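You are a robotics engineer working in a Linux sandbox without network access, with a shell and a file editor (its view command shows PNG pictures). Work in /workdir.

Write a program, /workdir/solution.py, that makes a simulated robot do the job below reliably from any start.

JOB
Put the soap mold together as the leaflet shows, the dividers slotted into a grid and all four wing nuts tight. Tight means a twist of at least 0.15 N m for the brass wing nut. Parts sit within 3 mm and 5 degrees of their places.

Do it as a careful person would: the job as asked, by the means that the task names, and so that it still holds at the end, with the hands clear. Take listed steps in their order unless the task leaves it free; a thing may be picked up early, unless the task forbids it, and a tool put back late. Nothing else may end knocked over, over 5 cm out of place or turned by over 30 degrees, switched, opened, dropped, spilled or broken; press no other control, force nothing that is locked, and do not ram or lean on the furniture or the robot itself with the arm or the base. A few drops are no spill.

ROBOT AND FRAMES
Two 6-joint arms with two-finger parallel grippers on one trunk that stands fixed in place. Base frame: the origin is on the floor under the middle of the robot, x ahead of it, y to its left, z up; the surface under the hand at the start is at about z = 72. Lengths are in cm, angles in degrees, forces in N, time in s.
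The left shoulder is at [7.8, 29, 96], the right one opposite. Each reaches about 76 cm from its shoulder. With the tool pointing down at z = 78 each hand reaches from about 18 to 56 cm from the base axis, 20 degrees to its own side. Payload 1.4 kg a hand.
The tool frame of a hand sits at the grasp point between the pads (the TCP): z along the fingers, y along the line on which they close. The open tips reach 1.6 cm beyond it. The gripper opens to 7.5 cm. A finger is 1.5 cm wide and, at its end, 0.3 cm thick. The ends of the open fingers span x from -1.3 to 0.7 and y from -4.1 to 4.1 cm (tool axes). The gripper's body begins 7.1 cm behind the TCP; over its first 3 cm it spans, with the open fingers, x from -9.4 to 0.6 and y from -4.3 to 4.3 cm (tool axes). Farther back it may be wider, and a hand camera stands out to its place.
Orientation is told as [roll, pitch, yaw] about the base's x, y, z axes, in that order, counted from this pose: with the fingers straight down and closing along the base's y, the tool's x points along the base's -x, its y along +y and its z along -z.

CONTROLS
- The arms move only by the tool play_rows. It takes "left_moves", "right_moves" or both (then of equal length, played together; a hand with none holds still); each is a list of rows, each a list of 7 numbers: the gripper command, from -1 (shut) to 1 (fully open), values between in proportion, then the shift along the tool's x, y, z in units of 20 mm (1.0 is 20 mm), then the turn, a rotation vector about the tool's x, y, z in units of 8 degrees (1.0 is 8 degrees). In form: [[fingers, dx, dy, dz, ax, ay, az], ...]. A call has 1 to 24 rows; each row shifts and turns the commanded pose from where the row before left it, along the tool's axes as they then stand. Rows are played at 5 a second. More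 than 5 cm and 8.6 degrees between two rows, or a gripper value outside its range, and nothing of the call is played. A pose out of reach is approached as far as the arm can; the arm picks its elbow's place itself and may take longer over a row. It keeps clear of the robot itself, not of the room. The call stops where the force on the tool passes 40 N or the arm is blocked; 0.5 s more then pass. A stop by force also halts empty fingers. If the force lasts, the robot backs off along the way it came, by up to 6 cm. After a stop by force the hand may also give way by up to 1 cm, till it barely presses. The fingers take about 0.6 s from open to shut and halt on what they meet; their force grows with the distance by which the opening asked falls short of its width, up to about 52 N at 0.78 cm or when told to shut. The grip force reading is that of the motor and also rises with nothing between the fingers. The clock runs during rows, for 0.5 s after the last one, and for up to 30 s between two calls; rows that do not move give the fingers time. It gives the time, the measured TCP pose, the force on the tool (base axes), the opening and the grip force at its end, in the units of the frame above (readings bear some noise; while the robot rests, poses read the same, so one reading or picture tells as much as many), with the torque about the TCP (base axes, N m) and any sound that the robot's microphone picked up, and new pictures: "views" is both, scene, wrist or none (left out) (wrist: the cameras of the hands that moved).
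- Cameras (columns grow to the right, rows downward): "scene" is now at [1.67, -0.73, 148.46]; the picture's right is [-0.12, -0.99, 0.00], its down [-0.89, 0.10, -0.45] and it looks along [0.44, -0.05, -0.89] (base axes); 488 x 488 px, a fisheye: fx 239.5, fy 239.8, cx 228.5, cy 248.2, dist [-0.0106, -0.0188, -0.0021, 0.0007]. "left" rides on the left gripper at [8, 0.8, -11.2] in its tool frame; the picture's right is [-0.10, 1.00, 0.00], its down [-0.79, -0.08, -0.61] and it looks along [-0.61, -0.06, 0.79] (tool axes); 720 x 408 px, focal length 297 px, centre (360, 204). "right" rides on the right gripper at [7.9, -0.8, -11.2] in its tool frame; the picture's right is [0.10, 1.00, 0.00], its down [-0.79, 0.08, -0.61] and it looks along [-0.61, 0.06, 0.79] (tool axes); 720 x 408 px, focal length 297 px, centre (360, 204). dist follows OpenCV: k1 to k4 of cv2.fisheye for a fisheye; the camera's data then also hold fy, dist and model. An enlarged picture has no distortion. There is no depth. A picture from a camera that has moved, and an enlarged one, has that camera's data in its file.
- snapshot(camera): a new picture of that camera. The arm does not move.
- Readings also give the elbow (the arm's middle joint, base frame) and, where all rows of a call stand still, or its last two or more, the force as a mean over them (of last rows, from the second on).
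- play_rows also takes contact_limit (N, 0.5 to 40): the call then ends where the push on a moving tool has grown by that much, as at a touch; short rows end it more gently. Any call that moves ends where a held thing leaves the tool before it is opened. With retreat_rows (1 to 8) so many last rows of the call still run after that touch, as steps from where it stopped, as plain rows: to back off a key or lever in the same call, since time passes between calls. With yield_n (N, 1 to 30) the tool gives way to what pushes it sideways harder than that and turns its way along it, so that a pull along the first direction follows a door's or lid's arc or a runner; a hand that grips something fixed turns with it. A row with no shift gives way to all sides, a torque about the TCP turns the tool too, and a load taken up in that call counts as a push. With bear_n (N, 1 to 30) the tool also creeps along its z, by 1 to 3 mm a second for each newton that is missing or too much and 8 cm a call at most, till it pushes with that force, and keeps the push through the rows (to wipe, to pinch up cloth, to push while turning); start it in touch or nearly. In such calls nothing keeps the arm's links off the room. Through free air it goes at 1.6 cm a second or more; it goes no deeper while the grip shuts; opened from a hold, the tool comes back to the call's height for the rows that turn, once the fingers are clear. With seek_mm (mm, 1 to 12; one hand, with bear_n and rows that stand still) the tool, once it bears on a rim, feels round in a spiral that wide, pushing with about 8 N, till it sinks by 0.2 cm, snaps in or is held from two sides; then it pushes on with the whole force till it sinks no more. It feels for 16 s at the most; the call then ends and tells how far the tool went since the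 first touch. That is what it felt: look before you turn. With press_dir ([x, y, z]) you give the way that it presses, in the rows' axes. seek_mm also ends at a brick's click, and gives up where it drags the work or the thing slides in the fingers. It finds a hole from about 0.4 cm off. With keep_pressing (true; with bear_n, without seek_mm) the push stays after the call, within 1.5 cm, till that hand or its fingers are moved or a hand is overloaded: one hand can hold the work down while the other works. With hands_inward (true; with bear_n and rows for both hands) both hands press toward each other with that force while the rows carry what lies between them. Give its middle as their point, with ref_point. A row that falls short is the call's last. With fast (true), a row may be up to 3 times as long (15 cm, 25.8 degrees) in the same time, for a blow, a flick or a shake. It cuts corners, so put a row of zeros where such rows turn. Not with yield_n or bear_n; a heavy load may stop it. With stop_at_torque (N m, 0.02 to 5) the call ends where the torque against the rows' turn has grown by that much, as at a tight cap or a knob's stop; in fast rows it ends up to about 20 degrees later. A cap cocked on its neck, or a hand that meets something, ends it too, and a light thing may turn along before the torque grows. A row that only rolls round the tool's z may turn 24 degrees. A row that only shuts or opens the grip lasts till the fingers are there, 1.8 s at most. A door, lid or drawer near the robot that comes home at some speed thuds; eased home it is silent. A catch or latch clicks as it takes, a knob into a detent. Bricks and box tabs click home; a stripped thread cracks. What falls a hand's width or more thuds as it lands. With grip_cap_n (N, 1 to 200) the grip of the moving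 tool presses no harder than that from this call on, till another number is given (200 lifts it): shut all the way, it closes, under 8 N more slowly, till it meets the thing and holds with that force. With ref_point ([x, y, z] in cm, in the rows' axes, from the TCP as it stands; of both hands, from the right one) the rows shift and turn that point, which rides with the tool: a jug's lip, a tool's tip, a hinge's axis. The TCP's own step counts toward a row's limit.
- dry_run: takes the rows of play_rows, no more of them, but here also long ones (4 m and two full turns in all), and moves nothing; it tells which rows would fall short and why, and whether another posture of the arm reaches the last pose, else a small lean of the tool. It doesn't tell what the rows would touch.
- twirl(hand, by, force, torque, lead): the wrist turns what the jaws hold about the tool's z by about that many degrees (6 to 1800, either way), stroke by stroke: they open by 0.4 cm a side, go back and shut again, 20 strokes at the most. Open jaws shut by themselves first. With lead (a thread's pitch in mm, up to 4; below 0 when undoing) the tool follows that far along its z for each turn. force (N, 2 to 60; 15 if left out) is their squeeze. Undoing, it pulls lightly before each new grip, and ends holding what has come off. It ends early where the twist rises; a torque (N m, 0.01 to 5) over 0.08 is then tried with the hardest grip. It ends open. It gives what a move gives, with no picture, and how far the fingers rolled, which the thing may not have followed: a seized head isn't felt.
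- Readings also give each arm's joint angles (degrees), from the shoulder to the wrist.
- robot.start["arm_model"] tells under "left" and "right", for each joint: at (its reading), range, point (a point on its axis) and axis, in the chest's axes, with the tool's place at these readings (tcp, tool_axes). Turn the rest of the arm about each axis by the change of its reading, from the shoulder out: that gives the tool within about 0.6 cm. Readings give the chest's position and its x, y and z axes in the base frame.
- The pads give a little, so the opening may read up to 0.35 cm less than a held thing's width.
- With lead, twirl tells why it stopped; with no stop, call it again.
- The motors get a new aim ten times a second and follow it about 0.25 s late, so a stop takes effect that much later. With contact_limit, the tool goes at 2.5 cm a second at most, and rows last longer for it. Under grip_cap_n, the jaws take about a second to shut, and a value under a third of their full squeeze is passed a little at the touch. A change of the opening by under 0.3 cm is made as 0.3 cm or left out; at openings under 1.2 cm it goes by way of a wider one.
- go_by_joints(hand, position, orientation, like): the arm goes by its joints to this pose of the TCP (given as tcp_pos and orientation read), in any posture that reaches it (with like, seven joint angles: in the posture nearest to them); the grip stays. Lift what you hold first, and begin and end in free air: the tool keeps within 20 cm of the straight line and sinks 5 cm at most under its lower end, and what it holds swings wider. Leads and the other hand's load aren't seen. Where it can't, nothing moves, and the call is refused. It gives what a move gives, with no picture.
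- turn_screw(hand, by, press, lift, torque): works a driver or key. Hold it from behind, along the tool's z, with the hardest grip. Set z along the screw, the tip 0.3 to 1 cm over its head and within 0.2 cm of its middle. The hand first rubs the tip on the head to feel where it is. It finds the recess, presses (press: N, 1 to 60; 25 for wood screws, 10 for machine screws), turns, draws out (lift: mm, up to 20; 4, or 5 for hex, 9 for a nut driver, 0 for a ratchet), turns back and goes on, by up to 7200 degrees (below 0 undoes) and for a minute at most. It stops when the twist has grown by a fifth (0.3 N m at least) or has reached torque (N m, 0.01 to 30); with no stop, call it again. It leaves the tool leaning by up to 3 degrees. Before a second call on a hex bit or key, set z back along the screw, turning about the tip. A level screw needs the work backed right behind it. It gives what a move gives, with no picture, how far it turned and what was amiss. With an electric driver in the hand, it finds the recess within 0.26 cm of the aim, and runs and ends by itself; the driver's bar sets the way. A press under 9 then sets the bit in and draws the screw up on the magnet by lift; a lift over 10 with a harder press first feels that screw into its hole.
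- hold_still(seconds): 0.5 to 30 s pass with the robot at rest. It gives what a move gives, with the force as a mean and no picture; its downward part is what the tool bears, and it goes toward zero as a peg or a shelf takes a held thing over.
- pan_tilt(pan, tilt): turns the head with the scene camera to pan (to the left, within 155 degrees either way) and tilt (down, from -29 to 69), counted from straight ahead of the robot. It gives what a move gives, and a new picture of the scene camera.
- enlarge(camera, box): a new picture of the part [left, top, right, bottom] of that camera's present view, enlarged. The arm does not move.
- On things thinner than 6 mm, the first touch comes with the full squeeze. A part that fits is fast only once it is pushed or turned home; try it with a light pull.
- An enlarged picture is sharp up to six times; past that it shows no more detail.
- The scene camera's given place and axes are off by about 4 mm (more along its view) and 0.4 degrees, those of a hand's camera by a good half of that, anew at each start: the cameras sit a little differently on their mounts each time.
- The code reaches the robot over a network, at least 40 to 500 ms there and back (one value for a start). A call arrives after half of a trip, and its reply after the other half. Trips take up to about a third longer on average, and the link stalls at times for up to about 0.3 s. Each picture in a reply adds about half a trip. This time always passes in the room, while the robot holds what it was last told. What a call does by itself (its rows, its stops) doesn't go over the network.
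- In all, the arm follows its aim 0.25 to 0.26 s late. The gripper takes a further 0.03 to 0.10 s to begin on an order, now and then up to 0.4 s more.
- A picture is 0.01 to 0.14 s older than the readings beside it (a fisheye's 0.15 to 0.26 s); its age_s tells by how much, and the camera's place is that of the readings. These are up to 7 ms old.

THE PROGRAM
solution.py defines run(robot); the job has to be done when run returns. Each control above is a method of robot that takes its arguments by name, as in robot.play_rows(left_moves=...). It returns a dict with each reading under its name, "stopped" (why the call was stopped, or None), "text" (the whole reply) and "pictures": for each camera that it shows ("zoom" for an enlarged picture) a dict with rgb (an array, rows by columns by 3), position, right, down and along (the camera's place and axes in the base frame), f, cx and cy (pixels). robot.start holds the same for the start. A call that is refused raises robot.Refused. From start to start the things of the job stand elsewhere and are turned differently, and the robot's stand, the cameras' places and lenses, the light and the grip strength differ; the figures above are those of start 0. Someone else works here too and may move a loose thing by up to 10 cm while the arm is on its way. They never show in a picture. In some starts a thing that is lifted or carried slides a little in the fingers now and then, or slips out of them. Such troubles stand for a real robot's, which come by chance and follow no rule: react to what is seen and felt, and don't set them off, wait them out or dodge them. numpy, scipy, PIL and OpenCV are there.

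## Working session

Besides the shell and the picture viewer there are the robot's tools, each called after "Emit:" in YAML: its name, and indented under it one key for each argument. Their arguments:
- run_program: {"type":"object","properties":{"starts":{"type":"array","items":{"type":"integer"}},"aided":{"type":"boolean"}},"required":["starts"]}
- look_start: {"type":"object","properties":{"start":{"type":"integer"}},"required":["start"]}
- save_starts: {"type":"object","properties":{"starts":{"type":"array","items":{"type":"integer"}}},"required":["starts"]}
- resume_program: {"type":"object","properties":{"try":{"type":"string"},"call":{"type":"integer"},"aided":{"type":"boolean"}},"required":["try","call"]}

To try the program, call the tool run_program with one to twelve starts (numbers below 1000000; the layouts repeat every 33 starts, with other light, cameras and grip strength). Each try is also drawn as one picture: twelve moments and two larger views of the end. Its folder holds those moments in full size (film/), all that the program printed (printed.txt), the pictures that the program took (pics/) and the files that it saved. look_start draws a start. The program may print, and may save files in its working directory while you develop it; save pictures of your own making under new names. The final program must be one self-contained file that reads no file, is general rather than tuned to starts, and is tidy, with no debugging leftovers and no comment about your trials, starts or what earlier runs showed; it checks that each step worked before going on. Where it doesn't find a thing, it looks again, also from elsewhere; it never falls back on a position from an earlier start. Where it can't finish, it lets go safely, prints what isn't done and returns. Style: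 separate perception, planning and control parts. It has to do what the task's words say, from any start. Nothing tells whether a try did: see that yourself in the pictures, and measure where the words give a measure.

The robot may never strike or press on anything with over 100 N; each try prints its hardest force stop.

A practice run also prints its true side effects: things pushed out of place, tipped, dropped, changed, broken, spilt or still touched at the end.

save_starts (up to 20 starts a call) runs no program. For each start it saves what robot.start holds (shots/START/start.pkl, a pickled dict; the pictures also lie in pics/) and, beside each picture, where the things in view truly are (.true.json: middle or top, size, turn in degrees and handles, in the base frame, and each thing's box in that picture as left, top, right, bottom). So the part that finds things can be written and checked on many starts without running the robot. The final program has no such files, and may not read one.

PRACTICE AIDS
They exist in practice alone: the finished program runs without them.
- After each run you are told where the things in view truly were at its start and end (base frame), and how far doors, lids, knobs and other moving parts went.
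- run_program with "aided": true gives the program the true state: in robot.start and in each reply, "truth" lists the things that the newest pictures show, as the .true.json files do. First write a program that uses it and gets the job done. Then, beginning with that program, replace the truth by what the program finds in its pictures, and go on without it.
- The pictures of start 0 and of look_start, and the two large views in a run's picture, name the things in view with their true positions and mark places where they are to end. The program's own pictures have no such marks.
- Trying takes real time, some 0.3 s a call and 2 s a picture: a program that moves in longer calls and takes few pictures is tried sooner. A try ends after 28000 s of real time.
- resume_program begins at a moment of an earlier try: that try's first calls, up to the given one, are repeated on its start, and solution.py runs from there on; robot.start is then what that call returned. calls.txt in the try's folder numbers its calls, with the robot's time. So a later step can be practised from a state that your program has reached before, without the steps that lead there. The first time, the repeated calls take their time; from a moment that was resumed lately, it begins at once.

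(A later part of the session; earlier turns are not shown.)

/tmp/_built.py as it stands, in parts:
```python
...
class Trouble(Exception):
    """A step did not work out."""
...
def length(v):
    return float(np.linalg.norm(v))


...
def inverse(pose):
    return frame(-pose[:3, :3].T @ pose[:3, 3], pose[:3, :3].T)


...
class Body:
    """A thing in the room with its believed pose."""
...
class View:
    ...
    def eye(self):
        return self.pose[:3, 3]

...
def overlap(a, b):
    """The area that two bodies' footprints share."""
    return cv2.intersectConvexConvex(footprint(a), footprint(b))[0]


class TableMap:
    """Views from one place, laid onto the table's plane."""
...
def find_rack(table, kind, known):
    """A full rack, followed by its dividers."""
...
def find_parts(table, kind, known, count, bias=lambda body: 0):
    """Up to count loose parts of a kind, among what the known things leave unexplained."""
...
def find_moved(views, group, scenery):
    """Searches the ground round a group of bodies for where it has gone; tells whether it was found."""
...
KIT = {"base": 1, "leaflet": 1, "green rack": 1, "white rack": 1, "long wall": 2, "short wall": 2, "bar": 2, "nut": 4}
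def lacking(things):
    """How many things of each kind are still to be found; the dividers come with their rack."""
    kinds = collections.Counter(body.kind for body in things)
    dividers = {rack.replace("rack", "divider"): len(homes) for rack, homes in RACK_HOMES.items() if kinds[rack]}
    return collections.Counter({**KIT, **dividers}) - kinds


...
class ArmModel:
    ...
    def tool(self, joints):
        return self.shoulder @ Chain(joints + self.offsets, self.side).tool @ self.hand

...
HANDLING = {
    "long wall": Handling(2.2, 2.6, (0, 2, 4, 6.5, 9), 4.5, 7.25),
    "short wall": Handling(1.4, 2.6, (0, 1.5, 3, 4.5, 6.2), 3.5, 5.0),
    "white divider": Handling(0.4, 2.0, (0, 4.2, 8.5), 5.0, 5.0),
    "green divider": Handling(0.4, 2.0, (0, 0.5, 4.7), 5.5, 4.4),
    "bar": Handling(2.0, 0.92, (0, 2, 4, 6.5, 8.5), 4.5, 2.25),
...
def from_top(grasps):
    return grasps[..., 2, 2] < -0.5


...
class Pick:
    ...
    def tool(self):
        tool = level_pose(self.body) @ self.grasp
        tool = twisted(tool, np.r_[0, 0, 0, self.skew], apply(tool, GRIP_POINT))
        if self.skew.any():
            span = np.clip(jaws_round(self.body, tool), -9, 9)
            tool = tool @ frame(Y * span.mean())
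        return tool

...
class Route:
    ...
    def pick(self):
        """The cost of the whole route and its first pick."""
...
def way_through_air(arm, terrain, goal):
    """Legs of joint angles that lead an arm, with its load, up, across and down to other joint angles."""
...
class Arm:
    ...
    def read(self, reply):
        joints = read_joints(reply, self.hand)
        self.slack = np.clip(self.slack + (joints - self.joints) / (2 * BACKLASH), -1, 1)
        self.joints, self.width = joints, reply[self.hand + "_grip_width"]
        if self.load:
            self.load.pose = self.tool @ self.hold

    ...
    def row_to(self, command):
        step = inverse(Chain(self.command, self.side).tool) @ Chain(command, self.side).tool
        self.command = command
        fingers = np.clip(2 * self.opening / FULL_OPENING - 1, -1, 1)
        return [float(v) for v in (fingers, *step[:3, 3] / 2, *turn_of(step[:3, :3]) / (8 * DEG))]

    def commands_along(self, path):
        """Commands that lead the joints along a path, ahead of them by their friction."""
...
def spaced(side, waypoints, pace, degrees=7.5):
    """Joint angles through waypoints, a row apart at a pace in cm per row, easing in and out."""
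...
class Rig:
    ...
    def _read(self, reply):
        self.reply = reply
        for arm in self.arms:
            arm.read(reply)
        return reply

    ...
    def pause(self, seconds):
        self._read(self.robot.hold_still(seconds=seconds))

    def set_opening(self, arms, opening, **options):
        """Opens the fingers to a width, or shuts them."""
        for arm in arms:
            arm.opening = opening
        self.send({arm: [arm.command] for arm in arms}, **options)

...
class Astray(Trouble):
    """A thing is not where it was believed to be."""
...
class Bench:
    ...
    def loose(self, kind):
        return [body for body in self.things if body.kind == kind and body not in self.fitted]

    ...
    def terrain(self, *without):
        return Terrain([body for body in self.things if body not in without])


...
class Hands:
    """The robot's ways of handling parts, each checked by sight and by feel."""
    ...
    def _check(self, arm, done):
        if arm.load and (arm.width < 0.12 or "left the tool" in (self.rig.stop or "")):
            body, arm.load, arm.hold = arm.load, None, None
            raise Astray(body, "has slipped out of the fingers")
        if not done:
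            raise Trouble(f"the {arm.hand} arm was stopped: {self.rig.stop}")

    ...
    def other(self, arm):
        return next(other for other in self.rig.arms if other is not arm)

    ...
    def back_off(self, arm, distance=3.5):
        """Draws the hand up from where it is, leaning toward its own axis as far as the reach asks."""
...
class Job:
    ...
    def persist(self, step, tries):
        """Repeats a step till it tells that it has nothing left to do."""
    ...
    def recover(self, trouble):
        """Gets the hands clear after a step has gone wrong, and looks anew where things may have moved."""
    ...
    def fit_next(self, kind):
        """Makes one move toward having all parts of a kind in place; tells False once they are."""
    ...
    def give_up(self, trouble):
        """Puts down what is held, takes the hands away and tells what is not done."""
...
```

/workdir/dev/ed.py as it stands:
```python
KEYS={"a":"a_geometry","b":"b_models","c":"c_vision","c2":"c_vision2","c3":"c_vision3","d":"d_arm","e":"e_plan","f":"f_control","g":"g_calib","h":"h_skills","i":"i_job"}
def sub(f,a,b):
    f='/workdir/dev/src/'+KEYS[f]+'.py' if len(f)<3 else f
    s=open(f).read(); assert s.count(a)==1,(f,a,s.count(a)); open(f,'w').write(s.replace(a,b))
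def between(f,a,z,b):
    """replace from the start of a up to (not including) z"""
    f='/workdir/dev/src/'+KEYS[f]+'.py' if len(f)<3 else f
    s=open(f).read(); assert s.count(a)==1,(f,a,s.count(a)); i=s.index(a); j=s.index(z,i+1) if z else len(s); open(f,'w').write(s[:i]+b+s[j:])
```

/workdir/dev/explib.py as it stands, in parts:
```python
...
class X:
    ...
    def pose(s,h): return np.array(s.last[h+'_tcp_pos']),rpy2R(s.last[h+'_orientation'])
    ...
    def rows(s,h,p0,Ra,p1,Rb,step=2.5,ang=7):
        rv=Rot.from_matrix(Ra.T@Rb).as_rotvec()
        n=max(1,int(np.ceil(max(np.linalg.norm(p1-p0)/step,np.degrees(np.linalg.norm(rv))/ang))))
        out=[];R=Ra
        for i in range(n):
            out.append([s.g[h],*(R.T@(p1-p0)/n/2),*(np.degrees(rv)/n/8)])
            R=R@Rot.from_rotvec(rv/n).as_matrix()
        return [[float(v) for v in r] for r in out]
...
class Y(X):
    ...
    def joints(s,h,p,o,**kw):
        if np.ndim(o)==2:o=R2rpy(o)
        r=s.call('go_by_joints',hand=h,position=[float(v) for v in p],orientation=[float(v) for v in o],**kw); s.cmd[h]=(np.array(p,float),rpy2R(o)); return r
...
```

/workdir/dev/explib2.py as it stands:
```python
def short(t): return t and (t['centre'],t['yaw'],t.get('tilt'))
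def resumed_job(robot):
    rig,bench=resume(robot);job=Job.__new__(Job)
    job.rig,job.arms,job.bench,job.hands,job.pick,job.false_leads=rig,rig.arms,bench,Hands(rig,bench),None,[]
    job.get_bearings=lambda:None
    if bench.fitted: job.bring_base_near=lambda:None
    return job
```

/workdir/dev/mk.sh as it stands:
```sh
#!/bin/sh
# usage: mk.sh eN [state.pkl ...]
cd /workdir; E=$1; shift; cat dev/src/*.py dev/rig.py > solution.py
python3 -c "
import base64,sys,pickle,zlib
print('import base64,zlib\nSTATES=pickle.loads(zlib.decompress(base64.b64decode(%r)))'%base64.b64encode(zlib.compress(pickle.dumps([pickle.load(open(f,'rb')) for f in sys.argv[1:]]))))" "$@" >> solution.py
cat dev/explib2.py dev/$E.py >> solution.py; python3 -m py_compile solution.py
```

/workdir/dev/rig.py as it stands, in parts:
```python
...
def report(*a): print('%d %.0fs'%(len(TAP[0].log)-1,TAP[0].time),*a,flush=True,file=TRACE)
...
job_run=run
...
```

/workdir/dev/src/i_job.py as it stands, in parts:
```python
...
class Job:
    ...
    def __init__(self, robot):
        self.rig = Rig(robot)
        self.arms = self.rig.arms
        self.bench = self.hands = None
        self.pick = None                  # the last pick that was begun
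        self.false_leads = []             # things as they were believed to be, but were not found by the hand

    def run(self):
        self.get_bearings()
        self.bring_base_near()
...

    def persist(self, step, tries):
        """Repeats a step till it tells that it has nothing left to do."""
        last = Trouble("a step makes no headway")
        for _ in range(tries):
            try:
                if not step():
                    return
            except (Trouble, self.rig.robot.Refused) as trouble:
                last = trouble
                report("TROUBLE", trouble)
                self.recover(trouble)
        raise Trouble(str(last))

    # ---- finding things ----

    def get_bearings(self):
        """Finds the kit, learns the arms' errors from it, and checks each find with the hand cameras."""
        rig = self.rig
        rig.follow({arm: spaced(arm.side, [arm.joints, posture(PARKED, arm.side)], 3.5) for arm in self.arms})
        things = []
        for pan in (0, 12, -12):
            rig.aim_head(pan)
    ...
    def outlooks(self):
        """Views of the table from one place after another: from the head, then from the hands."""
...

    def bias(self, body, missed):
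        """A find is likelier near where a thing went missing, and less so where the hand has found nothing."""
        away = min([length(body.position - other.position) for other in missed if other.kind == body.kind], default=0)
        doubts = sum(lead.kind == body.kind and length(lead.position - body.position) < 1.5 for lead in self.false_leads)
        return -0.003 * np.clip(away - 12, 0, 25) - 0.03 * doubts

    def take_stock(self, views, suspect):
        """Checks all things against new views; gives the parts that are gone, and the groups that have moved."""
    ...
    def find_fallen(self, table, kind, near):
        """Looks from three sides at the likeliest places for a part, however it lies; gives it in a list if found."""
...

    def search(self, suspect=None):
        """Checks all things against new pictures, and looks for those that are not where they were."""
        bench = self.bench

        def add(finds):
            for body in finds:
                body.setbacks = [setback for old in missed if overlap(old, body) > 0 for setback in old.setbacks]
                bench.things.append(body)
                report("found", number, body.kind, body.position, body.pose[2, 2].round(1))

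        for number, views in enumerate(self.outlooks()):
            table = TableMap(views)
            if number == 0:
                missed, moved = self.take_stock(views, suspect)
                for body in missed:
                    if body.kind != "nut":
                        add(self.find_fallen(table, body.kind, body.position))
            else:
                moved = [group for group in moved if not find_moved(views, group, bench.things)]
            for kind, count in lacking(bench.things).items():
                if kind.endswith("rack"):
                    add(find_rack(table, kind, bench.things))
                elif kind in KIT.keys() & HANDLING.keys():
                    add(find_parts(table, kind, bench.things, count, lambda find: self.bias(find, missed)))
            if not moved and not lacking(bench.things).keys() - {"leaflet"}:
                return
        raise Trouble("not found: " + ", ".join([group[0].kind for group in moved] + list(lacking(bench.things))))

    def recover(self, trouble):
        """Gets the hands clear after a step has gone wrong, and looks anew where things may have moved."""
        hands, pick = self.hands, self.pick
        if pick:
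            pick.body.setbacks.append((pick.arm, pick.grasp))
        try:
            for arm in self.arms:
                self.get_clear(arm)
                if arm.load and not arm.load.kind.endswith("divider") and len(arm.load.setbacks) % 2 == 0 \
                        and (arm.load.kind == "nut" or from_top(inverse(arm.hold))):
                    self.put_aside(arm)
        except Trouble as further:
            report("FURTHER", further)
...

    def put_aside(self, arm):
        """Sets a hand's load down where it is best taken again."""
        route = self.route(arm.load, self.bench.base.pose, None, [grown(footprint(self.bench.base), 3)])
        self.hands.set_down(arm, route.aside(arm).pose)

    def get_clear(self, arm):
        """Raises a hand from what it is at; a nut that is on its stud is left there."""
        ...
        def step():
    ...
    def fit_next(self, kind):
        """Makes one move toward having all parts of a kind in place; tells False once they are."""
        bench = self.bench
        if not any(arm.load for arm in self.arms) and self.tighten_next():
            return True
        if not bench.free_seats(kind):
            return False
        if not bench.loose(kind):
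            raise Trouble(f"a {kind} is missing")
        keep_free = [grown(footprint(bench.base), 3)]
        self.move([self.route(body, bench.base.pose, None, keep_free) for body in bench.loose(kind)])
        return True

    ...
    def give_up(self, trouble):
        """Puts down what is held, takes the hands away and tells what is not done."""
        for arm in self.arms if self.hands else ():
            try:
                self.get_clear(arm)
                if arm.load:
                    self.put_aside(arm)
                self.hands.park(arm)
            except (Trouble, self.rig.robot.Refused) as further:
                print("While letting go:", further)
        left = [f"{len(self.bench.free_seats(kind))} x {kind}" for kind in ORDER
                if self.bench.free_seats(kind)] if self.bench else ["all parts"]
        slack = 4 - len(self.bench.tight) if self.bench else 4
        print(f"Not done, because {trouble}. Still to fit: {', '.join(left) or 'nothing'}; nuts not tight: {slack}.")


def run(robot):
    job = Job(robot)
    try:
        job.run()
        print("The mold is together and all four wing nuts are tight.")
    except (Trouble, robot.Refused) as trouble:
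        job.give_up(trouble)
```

```bash
cd /workdir; sed -n 430,843p dev/src/e_plan.py
```

```text
                for share in np.linspace(0, 1, 11)]
        edge = on_table(core + self.SHIFTS[:, None]).mean(1) >= on_table(core).mean()
        awkward = self.awkwardness(self.SHIFTS)
        good = (np.max(hits, 0) <= hits[0]) & edge & (awkward < self.awkwardness(np.zeros((1, 3))) - 0.1)
        chosen = []
        for index in np.nonzero(good)[0][np.argsort(awkward[good])]:
            if all(length(self.SHIFTS[index] - other) > 3 for other, _ in chosen):
                chosen.append((self.SHIFTS[index], awkward[index]))
        return chosen[:10]

    def best(self, shift):
        """The cost of the best drag by a shift, and that drag; a tall part topples unless it goes lengthwise."""
        options = []
        for arm, (tools, costs) in zip(self.arms, self.touches):
            costs = costs + np.max([pose_cost(arm, self.terrain, moved(tools, shift * share), 0.0, (-0.5, 2), 0.1)
                                    for share in (0.3, 0.65, 1)], 0)
            options.append((costs.min(), Drag(arm, self.body, tools[costs.argmin()], shift)))
        cost, drag = min(options, key=lambda option: option[0])
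        tall = self.body.kind not in ("nut", "bar") and not self.body.fallen
        return cost + self.COST + 0.05 * length(shift) + 10 * tall * abs(unit(shift) @ self.body.pose[:3, 1]), drag


Drag = collections.namedtuple("Drag", "arm body tool shift")

# Where a held part is to go: into its seat, onto the table, or to the other hand, which takes it with a grasp.
Move = collections.namedtuple("Move", "cost purpose pose grasp")


class Route:
    """The cheapest moves that bring a body to one of its goals.

    If need be it is set down and taken anew; a part that has fallen over is passed from hand to hand.
    """

    SET_DOWN = 1.5
    SPARE = 1.4          # how much wider than the part the fingers are when they let go
    AREA = ((24, 60), (-46, 46))
    STRAIGHT = np.zeros((1, 3)), np.zeros(1), np.zeros(1)          # no skew, no roll and no cost for them

    def __init__(self, arms, body, goals, terrain, later=None, keep_free=()):
        """A body that is only to be put aside comes with later: the terrain as it will be when it is taken again."""
        self.arms, self.body, self.kind, self.goals = arms, body, body.kind, np.array(goals)
        self.terrain, self.later, self.keep_free, self.clearing = terrain, later or terrain, keep_free, bool(later)
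        held = [inverse(arm.hold) for arm in arms if arm.load is body]
        self.stands = not self.kind.endswith("divider")
        self.upset = self.kind != "nut" and (not (self.stands and from_top(held[0])) if held else body.fallen)
        self.grasps = all_round_grasps(self.kind) if self.upset else GRASPS[self.kind]
        self.opening = HANDLING[self.kind].thickness + self.SPARE
        self.finish = self._all_round([self._fitting(arm, GRASPS[self.kind]).min(0, initial=np.inf) for arm in arms])
        self.rests = self.meetings = None

    def _all_round(self, costs):
        """Costs for each arm and each of the route's grasps, from those for the grasps that hold the part upright."""
        costs = np.tile(costs, 1 + (self.upset and self.kind in REVERSIBLE))
        return np.pad(costs, ((0, 0), (0, len(self.grasps) - costs.shape[1])), constant_values=np.inf)

    def _fitting(self, arm, grasps, leeway=0.0):
        """For each goal and grasp, the cost of fitting the part."""
        cost = np.tile(grasp_cost(self.kind, grasps, True), (len(self.goals), 1))
        if self.kind == "nut":
            cost += turning_cost(arm, self.goals[:, None], grasps, leeway)
        steady = np.isfinite(cost)
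        tools = (self.goals[:, None] @ grasps)[steady]
        level = HANDLING[self.kind].level
        cost[steady] += pose_cost(arm, self.later, tools, self.opening - 0.4, (0, level + 1), leeway) \
            + stretch_cost(arm, moved(tools, Z * level))
        return cost

    def _free_rests(self, ways):
        """Poses on the table, turned in some ways, at which the body has room all round."""
        homes = np.array([rest_pose(self.kind, turn(Z * yaw * DEG) @ way) for way in ways for yaw in range(0, 360, 20)])
        spots = np.array([(x, y, 0) for x in np.arange(*self.AREA[0], 3.0) for y in np.arange(*self.AREA[1], 3.0)])
        rests = moved(np.broadcast_to(homes, (len(spots), *homes.shape)), spots[:, None])
        points = carried(rests, box_points(self.body.shape, 3.0))
        points[..., 2] = TABLE_Z
        room = np.min([terrain.clearance(points) for terrain in (self.terrain, self.later)], 0).min(-1)
        free = (room > 1.5) & on_table(points).all(-1)
        for outline in self.keep_free:
            free &= ~within(outline, points).any(-1)
        usable = np.nonzero(free.any(1))[0]
        chosen, apart = [], np.full(len(usable), 8.0)
        worth = np.minimum(room[usable], 3).mean(1) / 3 * free[usable].mean(1) ** 0.3
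        while len(chosen) < min(len(usable), 45):
            chosen.append(usable[np.argmax(apart * worth)])
            apart = np.minimum(apart, np.linalg.norm(spots[usable] - spots[chosen[-1]], axis=1))
        rests, room = rests[chosen][free[chosen]], room[chosen][free[chosen]]
        return rests, shortage(room - 1.5, 1.5) * 0.5 + 1.5 * (rests[:, 2, 2] < 0.5)

    def _setting_down(self, arm, grasps):
        tools = resting_tools(self.kind, self.rests, grasps)
        toppling = np.outer(self.rests[:, 2, 2] > 0.9, pinches(grasps))
        cost = np.zeros(toppling.shape)
        for some, opening in ((toppling, HUB_HEIGHT + 0.3), (~toppling, grip_width(self.kind, grasps).max() + self.SPARE)):
            cost[some] = pose_cost(arm, self.terrain, tools[some], opening, (0, 3))
        return cost + self.cramped[:, None] + self.SET_DOWN

    def _explore(self):
        """Works out what it costs to finish from each rest, and with each grasp in hand if not at once."""
        if self.rests is not None:
            return
        self.rests, self.cramped = self._free_rests([np.eye(3), NUT_LYING][:1 + (self.kind == "nut")])
        grasps = GRASPS[self.kind]
        finish = self.finish[:, :len(grasps)]
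        self.resting, holding = np.full(len(self.rests), np.inf), np.full_like(finish, np.inf)
        if len(self.rests) and self.stands:
            taking = np.array([pose_cost(arm, self.later, self.rests[:, None] @ grasps, self.opening + 0.6, (0, 3))
                               for arm in self.arms])
            leaving = taking + self.cramped[:, None] + self.SET_DOWN
            if self.kind == "nut" or self.clearing:
                leaving = np.array([self._setting_down(arm, grasps) for arm in self.arms])
            taking += grasp_cost(self.kind, grasps, False)
            for _ in range(3):
                self.resting = (taking + np.minimum(finish, holding)[:, None]).min((0, 2))
                holding = (leaving + self.resting[:, None]).min(1)
        self.holding = self._all_round(holding)
        if self.upset:
            self.meetings = Meetings(self.arms, self.kind, self.grasps)
            for _ in range(3):
                passing = [self.meetings.best(arm, self._onward())[0] for arm in self.arms]
                self.holding = np.minimum(self.holding, passing)

    def _onward(self):
        return self.holding if self.clearing else np.minimum(self.finish, self.holding)

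    def _best_pick(self, onward, skews, rolls, skew_costs):
        """The cheapest pick, given the cost of going on with each arm and grasp."""
        tools = level_pose(self.body) @ self.grasps
        pivots = carried(tools, GRIP_POINT[None])[:, 0]
        turns = Rotation.from_rotvec(skews).as_matrix()[:, None]
        askew = np.tile(tools, (len(skews), 1, 1, 1))
        askew[..., :3, :3] = turns @ tools[:, :3, :3]
        askew[..., :3, 3] = pivots + (turns @ (tools[:, :3, 3] - pivots)[..., None])[..., 0]
        base = onward[:, None] + skew_costs[:, None] + grasp_cost(self.kind, self.grasps, False)
        base[:, (askew[..., 2, 2] > -0.35) | np.outer(rolls != 0, pinches(self.grasps) & self.upset)] = np.inf
        for arm, grasp in self.body.setbacks:
            base[self.arms.index(arm), :, np.abs(self.grasps - grasp).max((1, 2)) < 0.1] += 0.5
        guess = base + np.array([reach_cost(arm, askew, (0, 2)) for arm in self.arms])
        best, least = None, np.inf
        for index in np.argsort(guess, axis=None)[:1500]:
            a, s, g = np.unravel_index(index, guess.shape)
            if not guess[a, s, g] < least:
                break
            pick = Pick(self.arms[a], self.body, self.grasps[g], skews[s])
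            cost = base[a, s, g] + pick.cost(self.terrain)
            if cost < least:
                best, least = pick, cost
        return least, best

    def pick(self):
        """The cost of the whole route and its first pick."""
        cost, pick = (np.inf, None) if self.clearing else self._best_pick(self.finish, *self.STRAIGHT)
        if cost > self.SET_DOWN:
            self._explore()
            cost, pick = self._best_pick(self._onward(), *self.STRAIGHT)
        if cost > 3 * self.SET_DOWN + 2:
            onward = self._onward() if self.upset else self.holding + self.SET_DOWN * (self.kind == "nut")
            cost, pick = min((cost, pick), self._best_pick(onward, *skews_for(self.body)), key=lambda pair: pair[0])
        return cost, pick

    def drag(self):
        """The cost of the whole route if the body is first dragged to where it is easier to take, and that drag."""
        self._explore()
        body, options = self.body, [(np.inf, None)]
        drags = Drags(self.arms, body, self.terrain)
        for shift, awkwardness in drags.shifts():
            cost, drag = drags.best(shift)
            if np.isfinite(cost):
                self.body = Body(self.kind, shifted(body.pose, shift))
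                onward = self._best_pick(self._onward(), *self.STRAIGHT)[0]
                options.append((cost + min(onward, 25) + awkwardness * (0.3 if onward < 25 else 3), drag))
        self.body = body
        return min(options, key=lambda option: option[0])

    def move(self, arm):
        """The best move for the body in an arm's hand."""
        grasp = inverse(arm.hold)
        fitting = self._fitting(arm, grasp[None], 0.35)[:, 0] + (np.inf if self.clearing else 0)
        moves = [Move(cost, "fit", goal, None) for cost, goal in zip(fitting, self.goals)]
        if fitting.min(initial=np.inf) > self.SET_DOWN:
            self._explore()
            if self.kind == "nut" or from_top(grasp):
                moves += self._rest_moves(arm, self.resting)
            if self.meetings:
                (cost,), (pose,), (other,) = self.meetings.best(arm, self._onward(), grasp[None])
                moves.append(Move(cost, "pass", pose, other))
        return self._cheapest(moves)

    def aside(self, arm):
        """The best place for setting the body in an arm's hand down, in the way that the grasp allows."""
        self._explore()
        if self.kind == "nut" or from_top(inverse(arm.hold)):
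            return self._cheapest(self._rest_moves(arm, np.minimum(self.resting, 20)))
        self.rests, self.cramped = self._free_rests([turn(X * quarter * np.pi / 2) for quarter in (1, 2, 3)])
        return self._cheapest(self._rest_moves(arm, 0))

    def _rest_moves(self, arm, onward):
        costs = self._setting_down(arm, inverse(arm.hold)[None])[:, 0] + onward \
            + 0.004 * np.linalg.norm(self.rests[:, :3, 3] - self.body.position, axis=1)
        return [Move(cost, "rest", rest, None) for cost, rest in zip(costs, self.rests)]

    def _cheapest(self, moves):
        moves = [move for move in moves if np.isfinite(move.cost)]
        if not moves:
            raise Trouble(f"no place to take the {self.kind} to")
        return min(moves, key=lambda move: move.cost)


def on_table(points):
    """Which points lie well within the table's top, and not too near the robot."""
    return (points[..., 0] > 18) & (np.abs(points[..., 1] + 4) < 55)


def within(outline, points):
    """Which points lie inside a convex outline, seen from above."""
    planes = ConvexHull(outline).equations
    return (points[..., :2] @ planes[:, :2].T + planes[:, 2] < 0).all(-1)


def grown(outline, margin):
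    ring = margin * np.array([(np.cos(a), np.sin(a)) for a in np.arange(8) * np.pi / 4])
    return cv2.convexHull((outline[:, None] + ring).reshape(-1, 2).astype(np.float32))[:, 0]


# ---- feeling for a seat ----

class SeatSearch:
    """Guesses at how far a seat is from where the pictures put it; each tap that misses thins them out.

    A guess is a shift in x, y and z and a swing of the part's ends. Pictures are least sure along their line of
    sight, and the height at which taps land tells about that.
    """

    def __init__(self, sight, swings):
        draws = np.random.default_rng(0).standard_t(3, (600, 5)).clip(-7, 7)
        self.guesses = draws[:, :4] * (0.06, 0.06, 0.07, 0.04 * swings) + 0.11 * draws[:, 4:] * np.r_[sight, 0]
        self.weights, self.heights, self.drifts = np.ones(len(draws)), [], []

    def _nearness(self, places, width):
        apart = places[..., None, :] - self.guesses
        return np.exp(-0.5 * ((np.hypot(apart[..., 0], apart[..., 1]) + np.abs(apart[..., 3])) / width) ** 2)

    @property
    def height(self):
        return float(np.median(self.heights + [0.0] * (len(self.heights) < 2)))

    @property
    def drift(self):
        """By how much taps tend to land off their aim."""
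        return sum(self.drifts[-5:], np.zeros(4)) / (len(self.drifts[-5:]) + 0.7) * (1, 1, 0, 1)

    def aim(self):
        belief = self.weights
        if self.heights:
            belief = belief * (0.003 + np.exp(-0.5 * ((self.guesses[:, 2] - np.median(self.heights)) / 0.1) ** 2))
        nearness = self._nearness(self.guesses, 0.13) * belief
        best = nearness[nearness.sum(1).argmax()]
        aim = best @ self.guesses / best.sum()
        return np.r_[aim[:2], self.height, aim[3]] - self.drift

    def missed(self, aim, landing):
        self.weights = self.weights ** 0.98 * (1 - 0.65 * self._nearness(landing, 0.11))
        self.heights.append(landing[2])
        self.drifts.append(landing - aim)


# ---- the screwing stroke ----

WOUND_BACK = 95 * DEG          # the last joint's angle at the start of a stroke


def turning_cost(arm, nuts, grasps, leeway=0.0):
    """How awkward it is to give nuts at some poses a good half turn."""
    tools = np.array([nuts @ flat(0, 0, 0, angle) @ grasps for angle in np.linspace(0, -190 * DEG, 5)])
    return (reach_cost(arm, tools, (0, 3), leeway) + 0.5 * stretch_cost(arm, tools)).max(0)


def stroke_start(arm, position):
    """The pose of a nut at which the hand on its hub has its wrist wound back."""
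    poses = moved(SPINS, position)
    wrists = np.nan_to_num(arm.model.joints_for(poses @ HUB_GRASP)[:, 5])
    return poses[np.abs(wrists - WOUND_BACK).argmin()]


def stroke_cost(arm, position):
    return float(turning_cost(arm, stroke_start(arm, position), HUB_GRASP))


# ---- drawing the base within reach ----

def base_place_cost(arms, pose):
    """How awkward it is to reach all seats with the base at a pose."""
    cost = sum(min(stroke_cost(arm, apply(pose, seat[0][:3, 3])) for arm in arms) for seat in seats_of("nut"))
    for kind in HANDLING.keys() - {"nut"}:
        steady = GRASPS[kind][grasp_cost(kind, GRASPS[kind], True) < 0.3]
        for seat in seats_of(kind):
            tools = (pose @ np.array(seat))[:, None] @ steady
            costs = [np.min(reach_cost(arm, tools, (0, HANDLING[kind].level + 1))
                            + grasp_cost(kind, steady, True)) for arm in arms]
            cost += min(costs) + 0.3 * min(max(costs), 1)
    return cost


def corridor(base, goal):
    """The ground that the base sweeps on its way to a goal."""
    return cv2.convexHull(np.vstack([footprint(base), footprint(Body("base", goal))]))[:, 0]


def in_the_way(things, base, goal):
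    """The things that the base would push on its way, or that would lie too near it to be taken."""
    def blocks(body):
        near = {"nut": 3.5, "bar": 2.0}.get(body.kind, 0.7)
        zones = grown(corridor(base, goal), 0.6), grown(footprint(Body("base", goal)), near)
        return any(cv2.intersectConvexConvex(zone, footprint(body))[0] > 0.05 for zone in zones)
    return [body for body in things if body is not base and blocks(body)]


def stud_grasp(arm, terrain, base, goal):
    """The cost of drawing the base to a goal by the near stud on an arm's side, and the grasp in the base's axes."""
    options = []
    for tilt, yaw in itertools.product(np.arange(0, 46, 7.5) * DEG, np.array([0, -15, 15, -30]) * DEG * arm.side):
        axes = turn(Z * yaw) @ turn(Y * -tilt) @ TOOL_DOWN
        grasp = frame(np.array([-STUD_X, arm.side * STUD_Y, STUD_TOP - 3.0]) - axes @ GRIP_POINT, axes)
        tools = np.array([blend(base.pose, goal, share) @ grasp for share in np.linspace(0, 1, 6)])
        options.append((pose_cost(arm, terrain, tools, 2.6, (0, 3)).max() + 0.5 * (tilt + abs(yaw)), grasp))
    return min(options, key=lambda option: option[0])


def base_goal(arms, things, base):
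    """Where to draw the base, so that all seats can be reached and little has to be put aside first."""
    terrain = Terrain([body for body in things if body is not base])
    options = []
    for x, y in itertools.product(np.arange(32, 43, 2.0), base.position[1] + np.arange(-9, 10, 1.5)):
        goal = flat(x, y, TABLE_Z)
        kinds = [body.kind for body in in_the_way(things, base, goal)]
        burden = sum({"nut": 0.1, "bar": 1.0, "short wall": 1.0, "long wall": 1.2}.get(kind, 20) for kind in kinds)
        options.append((burden + 0.03 * length(goal[:3, 3] - base.position), x, y))
    best, least = None, np.inf
    for burden, x, y in sorted(options):
        goal = flat(x, y, TABLE_Z)
        if burden < least:
            burden += base_place_cost(arms, goal)
        if burden < least:
            burden += 0.5 * sum(stud_grasp(arm, terrain, base, goal)[0] for arm in arms)
        if burden < least:
            best, least = goal, burden
    if best is None:
        raise Trouble("there is no way to draw the base within reach")
    return best


# ---- ways through the air ----

def viewpoint(arms, terrain, point, eyes):
    """An arm and a tool pose from which its camera shows a point well, and from another side than some eyes."""
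    ways = np.array([frame(rotation=turn(Z * yaw * DEG) @ turn(Y * tilt * DEG) @ TOOL_DOWN)
                     for yaw in range(0, 360, 30) for tilt in (-35, -15, 5, 25, 45)])
    options = []
    for arm, distance in itertools.product(arms, (26, 32, 40, 50)):
        sights = ways[:, :3, :3] @ unit(arm.mount[:3, 2] - 0.2 * arm.mount[:3, 1])
        tools = moved(ways, point - distance * sights - ways[:, :3, :3] @ arm.mount[:3, 3])
        parallax = np.arccos((sights @ unit(point - np.array(eyes)).T).max(1).clip(-1, 1))
        cost = pose_cost(arm, terrain, tools, FULL_OPENING, (0,)) + shortage(tools[:, 2, 3] - 86, 1) \
            + 3 * shortage(parallax, 45 * DEG) + 3 * (1 + sights[:, 2]) + ((distance - 26) / 15) ** 2
        options.append((cost.min(), arm, tools[cost.argmin()]))
    cost, arm, tool = min(options, key=lambda option: option[0])
    if not np.isfinite(cost):
        raise Trouble("there is no place to look from")
    return arm, tool


def joint_line(start, end, step=2.0 * DEG):
    return np.linspace(start, end, int(np.abs(end - start).max() / step) + 2)


def way_through_air(arm, terrain, goal):
    """Legs of joint angles that lead an arm, with its load, up, across and down to other joint angles."""
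    load = apply(arm.hold, box_points(arm.load.shape, 1.2)) if arm.load else np.zeros((0, 3))
    opening = max(arm.width, arm.opening)

    def room(path):
        tools = np.array([arm.model.tool(joints) for joints in path])
        points = carried(tools, load)
        under = np.minimum(terrain.clearance(points), points[..., 2] - TABLE_Z).min(1, initial=3) - 0.2
        return np.min([terrain.room(arm, tools, opening), under, tools[:, 2, 3] - TABLE_Z - 1.6,
                       3 * body_margin(np.array(path), arm.side)], 0)

    def raised(joints, height, back):
        """The way from some joint angles up to a height, drawing in toward the shoulder as far as is needed."""
        tool = arm.model.tool(joints)
        inward = unit((SHOULDER * (1, arm.side, 1) - tool[:3, 3]) * (1, 1, 0))
        up = max(height - tool[2, 3], 0)
        for pull in back + np.array([0, 2, 4, 7, 11]):
            path = arm.model.joints_for(np.array([shifted(tool, (Z * up + inward * pull) * share)
                                                  for share in np.linspace(0, 1, int(up + abs(pull)) + 2)]))
            if joint_margin(path).min() > min(joint_margin(joints), 2 * DEG) - 1 * DEG:
                return path
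        return np.array([joints, joints])

    options = []
    for height, back in ((0, 0), (81, 0), (85, 0), (88, 0), (91, 0), (95, 0), (100, 0), (88, 6), (94, 8), (102, 10),
                         (86, -5), (91, -5), (91, -10), (97, -10)):
        up, down = raised(arm.joints, height, back), raised(goal, height, back)[::-1]
        legs = up, joint_line(up[-1], down[0]), down
        first, across, last = (room(leg) for leg in legs)
        spare = min(first.min() - min(first[0], 0.3), last.min() - min(last[-1], 0.3), across.min() - 1.0)
        if spare > -0.15:
            return legs
        options.append((spare, legs))
    spare, legs = max(options, key=lambda option: option[0])
    if spare < -1.0:
        raise Trouble(f"the {arm.hand} arm finds no free way")
    return legs
```

```bash
cd /workdir; ls runs | grep -E "^04" | tr '\n' ' '; ls runs/040_start36/*.pkl; cat dev/tr.sh; sh dev/tr.sh 040_start36 155 185 | cut -c1-220; sed -n 165,175p runs/040_start36/calls.txt | cut -c1-200
```

```text
040_start33 040_start34 040_start35 040_start36 040_start38 040_start39 040_start40 040_start41 040_start42 040_start43 040_start44 040_start45 041_start36 042_start74 042_start75 042_start76 042_start77 042_start78 042_start79 042_start80 042_start81 042_start82 042_start83 042_start84 042_start85 runs/040_start36/log.pkl
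runs/040_start36/state_0013_calibrated.pkl
runs/040_start36/state_0105_drawn.pkl
runs/040_start36/state_0127_long_wall.pkl
runs/040_start36/state_0161_long_wall.pkl
#!/bin/sh
# tr.sh RUN from to [pattern]
awk -v a=$2 -v b=$3 '$1>=a && $1<=b {$2="";print}' /workdir/runs/$1/trace.txt | grep -E "${4:-.}" | sed 's/  */ /g; s/\[ /[/g; s/ \]/]/g; s/\b0\.\([0-9]\)/.\1/g' | cut -c1-170
156 tap True [0. .01 0. 0.] [0. 0. 0. 0.] [-.14 -.08 -.54 .02] .86 err [-.12 -.05 -.02] t2
157 home 0 [.02 .11 .01 0. .11 -.03] [.6, 1.4, 1.5] err [.04 .02 -.11] t1
161 seen [(.76, np.float64(.0)), (.65, np.float64(.01))] 0
161 FITTED long wall ([28.1, 2.5, 76.9], 86.0, 0)
161 plan short wall .0 [30.05 32.17 74.5]
166 inspect .69
166 grooves 4.5
166 take left short wall [.06 -.06 0. 0. 0. .11] skew [0. 0. 0.]
167 down [-.1 -.22 -.19] [.19 -.08 -.3 .12]
168 shut 1.33 [-.1 -.21 -.16]
170 TROUBLE the short wall has slipped out of the fingers
175 lost [('short wall', .01)] []
165 331.5 s snapshot
166 331.6 s enlarge
167 334.3 s play_rows
168 335.3 s play_rows
169 336.5 s play_rows
170 338.1 s play_rows
171 339.1 s play_rows
172 342.7 s play_rows
173 342.8 s enlarge
174 342.9 s enlarge
175 342.9 s enlarge
```

```bash
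cd /workdir; cat > dev/e28.py <<'E'
def go(robot):
    MAX_CALLS[0]=260;MAX_WALL[0]=1500
    job=resumed_job(robot)
    for a in job.arms:
        a.read(robot.start);a.command=a.joints.copy();a.trim=np.eye(4)
    arm=min(job.arms,key=lambda a:a.parked);arm.opening=0
    body=min((b for b in job.bench.things if b.kind in HANDLING and b not in job.bench.fitted),key=lambda b:length(b.position-arm.tool[:3,3]))
    try:
        job.recover(Astray(body,'slipped'))
        job.persist(lambda:job.fit_next(body.kind),22);print('DONE')
    except Trouble as e: job.give_up(e)
E
sh dev/mk.sh e28 runs/040_start36/state_0161_long_wall.pkl
```

```text
(no output)
```

Emit:
resume_program:
  try: "040_start36"
  call: 170
  aided: true

```text
start 36: the program ran to its end; ended at 442 s after 61 calls; force stops 0; side effects: none; picture: runs/043_start36/film.png
truly, at the start (base frame, cm): long mold wall middle [57.0, 18.9, 74.5], turned -2.0 degrees; short mold wall middle [36.7, 1.9, 74.5], turned 102.0 degrees; dark clamp bar middle [56.9, -49.1, 72.6], turned -5.0 degrees; long mold wall middle [47.3, 24.4, 74.5], turned 3.0 degrees; short mold wall middle [61.6, -32.1, 74.5], turned 83.0 degrees; dark clamp bar middle [39.0, 43.7, 72.6], turned 129.0 degrees; long white divider middle [59.4, 37.1, 75.0], turned 7.0 degrees; long white divider middle [59.9, 33.0, 75.0], turned 7.0 degrees; short green divider middle [47.3, -22.6, 75.0], turned -9.0 degrees; short green divider middle [46.7, -26.7, 75.0], turned -9.0 degrees; short green divider middle [46.0, -30.9, 75.0], turned -9.0 degrees; short green divider middle [45.3, -35.0, 75.0], turned -9.0 degrees; brass wing nut middle [34.1, -10.3, 72.7], turned -91.0 degrees; brass wing nut middle [29.1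, -14.4, 72.7], turned -142.0 degrees; brass wing nut middle [31.2, 3.2, 72.7], turned -98.0 degrees; brass wing nut middle [53.4, -42.5, 72.7], turned -15.0 degrees
truly, at the end (base frame, cm): long mold wall middle [44.8, 1.3, 76.9], turned -94.0 degrees; short mold wall middle [35.7, -9.4, 76.9], turned -4.0 degrees; dark clamp bar middle [56.9, -49.1, 72.6], turned -5.0 degrees; long mold wall middle [28.1, 2.4, 76.9], turned 86.0 degrees; short mold wall middle [37.3, 13.1, 76.9], turned -3.0 degrees; dark clamp bar middle [39.0, 43.7, 72.6], turned 129.0 degrees; long white divider middle [59.4, 37.1, 75.0], turned 7.0 degrees; long white divider middle [59.9, 33.0, 75.0], turned 7.0 degrees; short green divider middle [47.3, -22.6, 75.0], turned -9.0 degrees; short green divider middle [46.7, -26.7, 75.0], turned -9.0 degrees; short green divider middle [46.0, -30.9, 75.0], turned -9.0 degrees; short green divider middle [45.3, -35.0, 75.0], turned -9.0 degrees; soap mold base middle [36.4, 1.9, 76.8], turned -94.0 degrees; narrow divider holder middle [59.7, 35.0, 73.0], turned -83.0 degrees; turner motor middle [43.0, 74.5, 75.8], turned -90.0 degrees; wide divider holder middle [46.3, -28.8, 73.0], turned -99.0 degrees
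DONE
wall 140 s, cpu 17 s, 62 calls
```

```bash
cd /workdir; sh dev/tr.sh 043_start36 0 185 | cut -c1-220
```

```text
5 lost [('short wall', .02)] []
11 fallen [27.06 31.99 72.7] .74 (array([26.88, 32.19, 72.71]), array([-0., 1., 0.]), ([27.2, 32.1, 72.7], 84.0, 90))
11 grooves .0
11 found 0 short wall [26.88 32.19 72.71] .0
11 plan short wall 4.25 [26.88 32.19 72.71]
14 inspect .79
14 grooves .0
14 take left short wall [-.09 -.06 0. -0. 0. .02] skew [0. 0. 0.]
15 down [-.11 -.02 .06] [-.08 .19 .15 .03]
17 shut 4.95 [.03 .04 .1]
19 held .73 [-.19 -.04 -.01 .02 -.15 .18] ([27.4, 32.3, 74.7], 84.0, 91)
22 hand over left .69 [-0. -.02 .06 .21 -.58 -.09] [-2.02 0. 1.59] [.5 0. -.87] ([37.3, .1, 93.4], 22.0, 134)
25 taken 1.34 4.95 [-0. .13 -.19 .18 .22 .19]
30 has it .71 [-.07 .01 -.32 -.02 .81 -.53] ([37.3, .0, 93.3], 22.0, 134)
30 grooves -2.13
33 align .77 .65 [.04 -.1 .1 .04 -.17 .21] [.01 -.01 -.13] err [.05 .08 -.05] t180 36.0
33 grooves .81
35 tap False [0. 0. 0. 0.] [0. 0. 0. 0.] [-.25 -.1 -.27 -.01] .26 err [-.05 -.06 -.01] t180
38 tap True [.07 -0. -.13 .01] [-.15 -.06 -0. -.01] [.01 -.22 -.34 .01] .68 err [-.06 -.1 -.07] t180
39 home 0 [-0. -.06 .05 -0. -.06 .1] [-.6, .2, 4.8] err [-0. -.04 -.06] t180
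43 seen [(.62, np.float64(.0)), (.49, np.float64(-.0))] 0
43 FITTED short wall ([35.7, -9.4, 76.9], -4.0, 180)
43 plan short wall 4.87 [61.64 -31.79 74.5]
46 inspect .71
46 grooves 3.02
46 take right short wall [.01 -.08 0. 0. 0. -.07] skew [-1.12 -9.94 0.]
47 down [-.1 .07 -.09] [.12 -.06 -.14 .17]
49 shut 1.34 [.11 .36 .24]
54 align .73 .74 [-.34 -.18 .48 -.34 -.1 .27] [-.03 .23 .17] err [-.01 .06 -.03] t1 -24.0
54 grooves .14
56 tap True [0. 0. 0. 0.] [0. 0. 0. 0.] [-.1 .01 -.21 .01] .6 err [-.09 .05 .04] t0
57 home 0 [.06 .01 .09 .06 .05 .05] [-1.9, .1, 3.1] err [-.15 .11 .07] t0
61 seen [(.69, np.float64(.02)), (.56, np.float64(.05))] 0
61 FITTED short wall ([37.3, 13.1, 76.9], -3.0, 0)
```

```bash
cd /workdir; for f in runs/*/trace.txt; do n=$(grep -n "slipped" $f | head -3 | cut -d: -f1); for i in $n; do echo "$(dirname $f | cut -d/ -f2) takes=$(head -$i $f | grep -c ' take ') total=$(grep -c ' take ' $f) $(sed -n ${i}p $f | cut -c1-80)"; done; done; grep -l "left the tool" runs/*/printed.txt | head
```

```text
025_start3 takes=3 total=9 61 136s ASTRAY the nut has slipped out of the fingers
027_start7 takes=6 total=17 108 215s ASTRAY the nut has slipped out of the fingers
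036_start13 takes=8 total=8 138 284s TROUBLE the long wall has slipped out of the fingers
036_start3 takes=12 total=12 259 470s TROUBLE the short wall has slipped out of the fingers
040_start36 takes=9 total=9 170 338s TROUBLE the short wall has slipped out of the fingers
040_start38 takes=1 total=23 26 74s TROUBLE the nut has slipped out of the fingers
042_start76 takes=5 total=14 109 273s TROUBLE the long wall has slipped out of the fingers
042_start85 takes=4 total=6 96 192s TROUBLE the long wall has slipped out of the fingers
runs/017_start0/printed.txt
```

```bash
cd /workdir/dev; cat > p.py <<'E'
from ed import *
sub('i','''        self.false_leads = []             # things as they were believed to be, but were not found by the hand
''','''        self.false_leads = []             # things as they were believed to be, but were not found by the hand
        self.missed = []                  # parts as they were last known, before they went missing
        self.mishaps = Trouble, robot.Refused, ValueError
''')
between('i','    def persist(self','    # ---- finding things','''    def persist(self, step, tries):
        """Repeats a step till it tells that it has nothing left to do, and recovers from what goes wrong."""
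        trouble, in_a_row = None, 0
        for _ in range(tries):
            try:
                if trouble:
                    self.recover(trouble)
                    trouble = None
                if not step():
                    return
                in_a_row = 0
            except self.mishaps as mishap:
                report("TROUBLE", mishap, [(f.name, f.lineno) for f in __import__("traceback").extract_tb(mishap.__traceback__)][-4:] if not isinstance(mishap, Trouble) else "")
                trouble = trouble if isinstance(trouble, Astray) and not isinstance(mishap, Astray) else mishap
                in_a_row += 1
                if in_a_row > 8:
                    break
        raise Trouble(str(trouble or "a step makes no headway"))

''')
between('i','    def search(self','    def put_aside','''    def search(self, suspect=None):
        """Checks all things against new pictures, and looks for those that are not where they were."""
        bench = self.bench

        def add(finds):
            for body in finds:
                body.setbacks = [setback for old in self.missed if overlap(old, body) > 0 for setback in old.setbacks]
                bench.things.append(body)
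                report("found", number, body.kind, body.position, body.pose[2, 2].round(1))

        for number, views in enumerate(self.outlooks()):
            table = TableMap(views)
            if number == 0:
                missed, moved = self.take_stock(views, suspect)
                self.missed += missed
                for body in self.missed[::-1]:
                    if body.kind != "nut" and body.kind in lacking(bench.things):
                        add(self.find_fallen(table, body.kind, body.position))
            else:
                moved = [group for group in moved if not find_moved(views, group, bench.things)]
            for kind, count in lacking(bench.things).items():
                if kind.endswith("rack"):
                    add(find_rack(table, kind, bench.things))
                elif kind in HANDLING and kind in KIT:
                    add(find_parts(table, kind, bench.things, count, self.bias))
            self.missed = [body for body in self.missed if body.kind in lacking(bench.things)]
            if not moved and not lacking(bench.things).keys() - {"leaflet"}:
                return
        if moved:
            raise Trouble("the mold is not to be found")

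    def recover(self, trouble):
        """Gets the hands clear after a step has gone wrong, and looks anew where things may have moved."""
        pick, self.pick = self.pick, None
        if pick:
            pick.body.setbacks.append((pick.arm, pick.grasp))
        for arm in self.arms:
            self.get_clear(arm)
            if arm.load and not arm.load.kind.endswith("divider") and len(arm.load.setbacks) % 2 == 0 \\
                    and (arm.load.kind == "nut" or from_top(inverse(arm.hold))):
                self.put_aside(arm)
        if isinstance(trouble, Astray):
            self.false_leads.append(Body(trouble.body.kind, trouble.body.pose))
            self.search(trouble.body)

''')
sub('i','''    def bias(self, body, missed):''','''    def bias(self, body):''')
sub('i','''for other in missed if other.kind == body.kind], default=0)''','''for other in self.missed if other.kind == body.kind], default=0)''')
sub('i','''        if not bench.loose(kind):
            raise Trouble(f"a {kind} is missing")''','''        if not bench.loose(kind):
            self.search()
        if not bench.loose(kind):
            raise Trouble(f"a {kind} is not to be found")''')
sub('i','except (Trouble, self.rig.robot.Refused) as further:\n                print','except self.mishaps as further:\n                print')
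sub('i','    except (Trouble, robot.Refused) as trouble:\n        job.give_up','    except job.mishaps as trouble:\n        job.give_up')
E
python3 p.py; grep -n "self.pick" src/i_job.py; grep -n "def lacking" -A14 src/c_vision*.py; grep -n "^KIT" -A3 src/*.py
```

```text
15:        self.pick = None                  # the last pick that was begun
175:        pick, self.pick = self.pick, None
224:                    self.pick = None
228:            arm, self.pick = pick.arm, pick
246:        self.pick = None
src/c_vision2.py:336:def lacking(things):
src/c_vision2.py-337-    """How many things of each kind are still to be found; the dividers come with their rack."""
src/c_vision2.py-338-    kinds = collections.Counter(body.kind for body in things)
src/c_vision2.py-339-    dividers = {rack.replace("rack", "divider"): len(homes) for rack, homes in RACK_HOMES.items() if kinds[rack]}
src/c_vision2.py-340-    return collections.Counter({**KIT, **dividers}) - kinds
src/c_vision2.py-341-
src/c_vision2.py-342-
src/c_vision2.py-343-def survey(views, known=()):
src/c_vision2.py-344-    """The things of the kit, other than those known, that views from one place show on the table."""
src/c_vision2.py-345-    table, things = TableMap(views), list(known)
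src/c_vision2.py-346-    for kind, count in lacking(known).items():
src/c_vision2.py-347-        if kind == "base":
src/c_vision2.py-348-            things += find_base(table, things)
src/c_vision2.py-349-        elif kind == "leaflet":
src/c_vision2.py-350-            things += find_leaflet(table, things)
src/c_vision2.py:333:KIT = {"base": 1, "leaflet": 1, "green rack": 1, "white rack": 1, "long wall": 2, "short wall": 2, "bar": 2, "nut": 4}
src/c_vision2.py-334-
src/c_vision2.py-335-
src/c_vision2.py-336-def lacking(things):
```

```bash
cd /workdir/dev; cat > p.py <<'E'
from ed import *
sub('i','''        pick, self.pick = self.pick, None
        if pick:
            pick.body.setbacks.append((pick.arm, pick.grasp))''','''        if self.pick:
            self.pick.body.setbacks.append((self.pick.arm, self.pick.grasp))''')
E
python3 p.py; sed -i 's/job.rig,job.arms,job.bench,job.hands,job.pick,job.false_leads=rig,rig.arms,bench,Hands(rig,bench),None,\[\]/job.rig,job.arms,job.bench,job.hands,job.pick,job.false_leads=rig,rig.arms,bench,Hands(rig,bench),None,[];job.missed=[];job.mishaps=Trouble,robot.Refused,ValueError/' explib2.py
cat > e29.py <<'E'
def go(robot):
    MAX_CALLS[0]=1500;MAX_WALL[0]=4200
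    seed=int(abs(robot.start['left_tcp_pos'][0]*1000+robot.start['right_tcp_pos'][1]*77))
    rng=np.random.default_rng(seed);due=[False];dropped=set()
    take,fly=Hands.take,Hands._fly
    def take2(self,pick):
        ok=take(self,pick);k=pick.body.kind
        due[0]=ok and k not in dropped and rng.random()<{'nut':.12,'green divider':.16}.get(k,.25)
        return ok
    def fly2(self,arm,joints):
        if not(arm.load and due[0]): return fly(self,arm,joints)
        due[0]=False;dropped.add(arm.load.kind)
        legs=way_through_air(arm,self.bench.terrain(arm.load),joints)
        path=[s for leg,pace in zip(legs,(2.0,3.0,2.0)) if np.abs(leg[-1]-leg[0]).max()>0.002 for s in spaced(arm.side,leg,pace)]
        n=int(rng.uniform(1,min(14,len(path))));cmds=arm.commands_along(path[:n+3]);rows=[]
        for i,c in enumerate(cmds):
            if i==max(len(cmds)-4,0): arm.opening=arm.width+1.0
            rows.append(arm.row_to(c))
        self.rig._read(robot.play_rows(**{arm.hand+'_moves':rows}))
        self.rig.pause(0.5);self.rig.set_opening([arm],0)
        report('DROP',arm.load.kind,n,len(path),arm.load.position,arm.width)
        if arm.width>0.12: return fly(self,arm,joints)
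        self._check(arm,True)
    Hands.take,Hands._fly=take2,fly2
    Hands.tighten=lambda self,arm,nut:(self.back_off(arm,2.5) if arm.tool[2,3]<86 else None)
    job_run(robot)
E
cd ..; sh dev/mk.sh e29; cat dev/sum.py | head -40
```

```text
import sys,re,glob
for d in sorted(glob.glob('/workdir/runs/%s_*'%sys.argv[1]),key=lambda d:int(d.split('start')[-1])):
    if len(sys.argv)>2 and d.split('start')[-1] not in sys.argv[2:]: continue
    out=[];taps=0;hand='';last=None
    try: L=open(d+'/trace.txt').read().splitlines()
    except FileNotFoundError: continue
    for l in L:
        w=l.split()
        if len(w)<3: continue
        if w[2]=='tap': taps+=1
        elif w[2]=='take': hand=w[3][0]
        elif w[2]=='FITTED': out.append('%s%s%d'%(w[3][0].upper(),hand,taps));taps=0
        elif w[2]=='set': out.append('.')
        elif w[2]=='TIGHT': out.append('T')
        elif w[2] in('TROUBLE','FURTHER'):
            t=' '.join(w[3:]).replace('the ','')[:44]
            if t!=last or not out[-1].startswith('['): out.append('[%s%s %s]'%(w[0],'/t%d'%taps if taps else '',t))
            last=t;taps=0
    print(d.split('start')[-1]+':',' '.join(out).replace('. ','.'),'+t%d'%taps if taps else '')
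```

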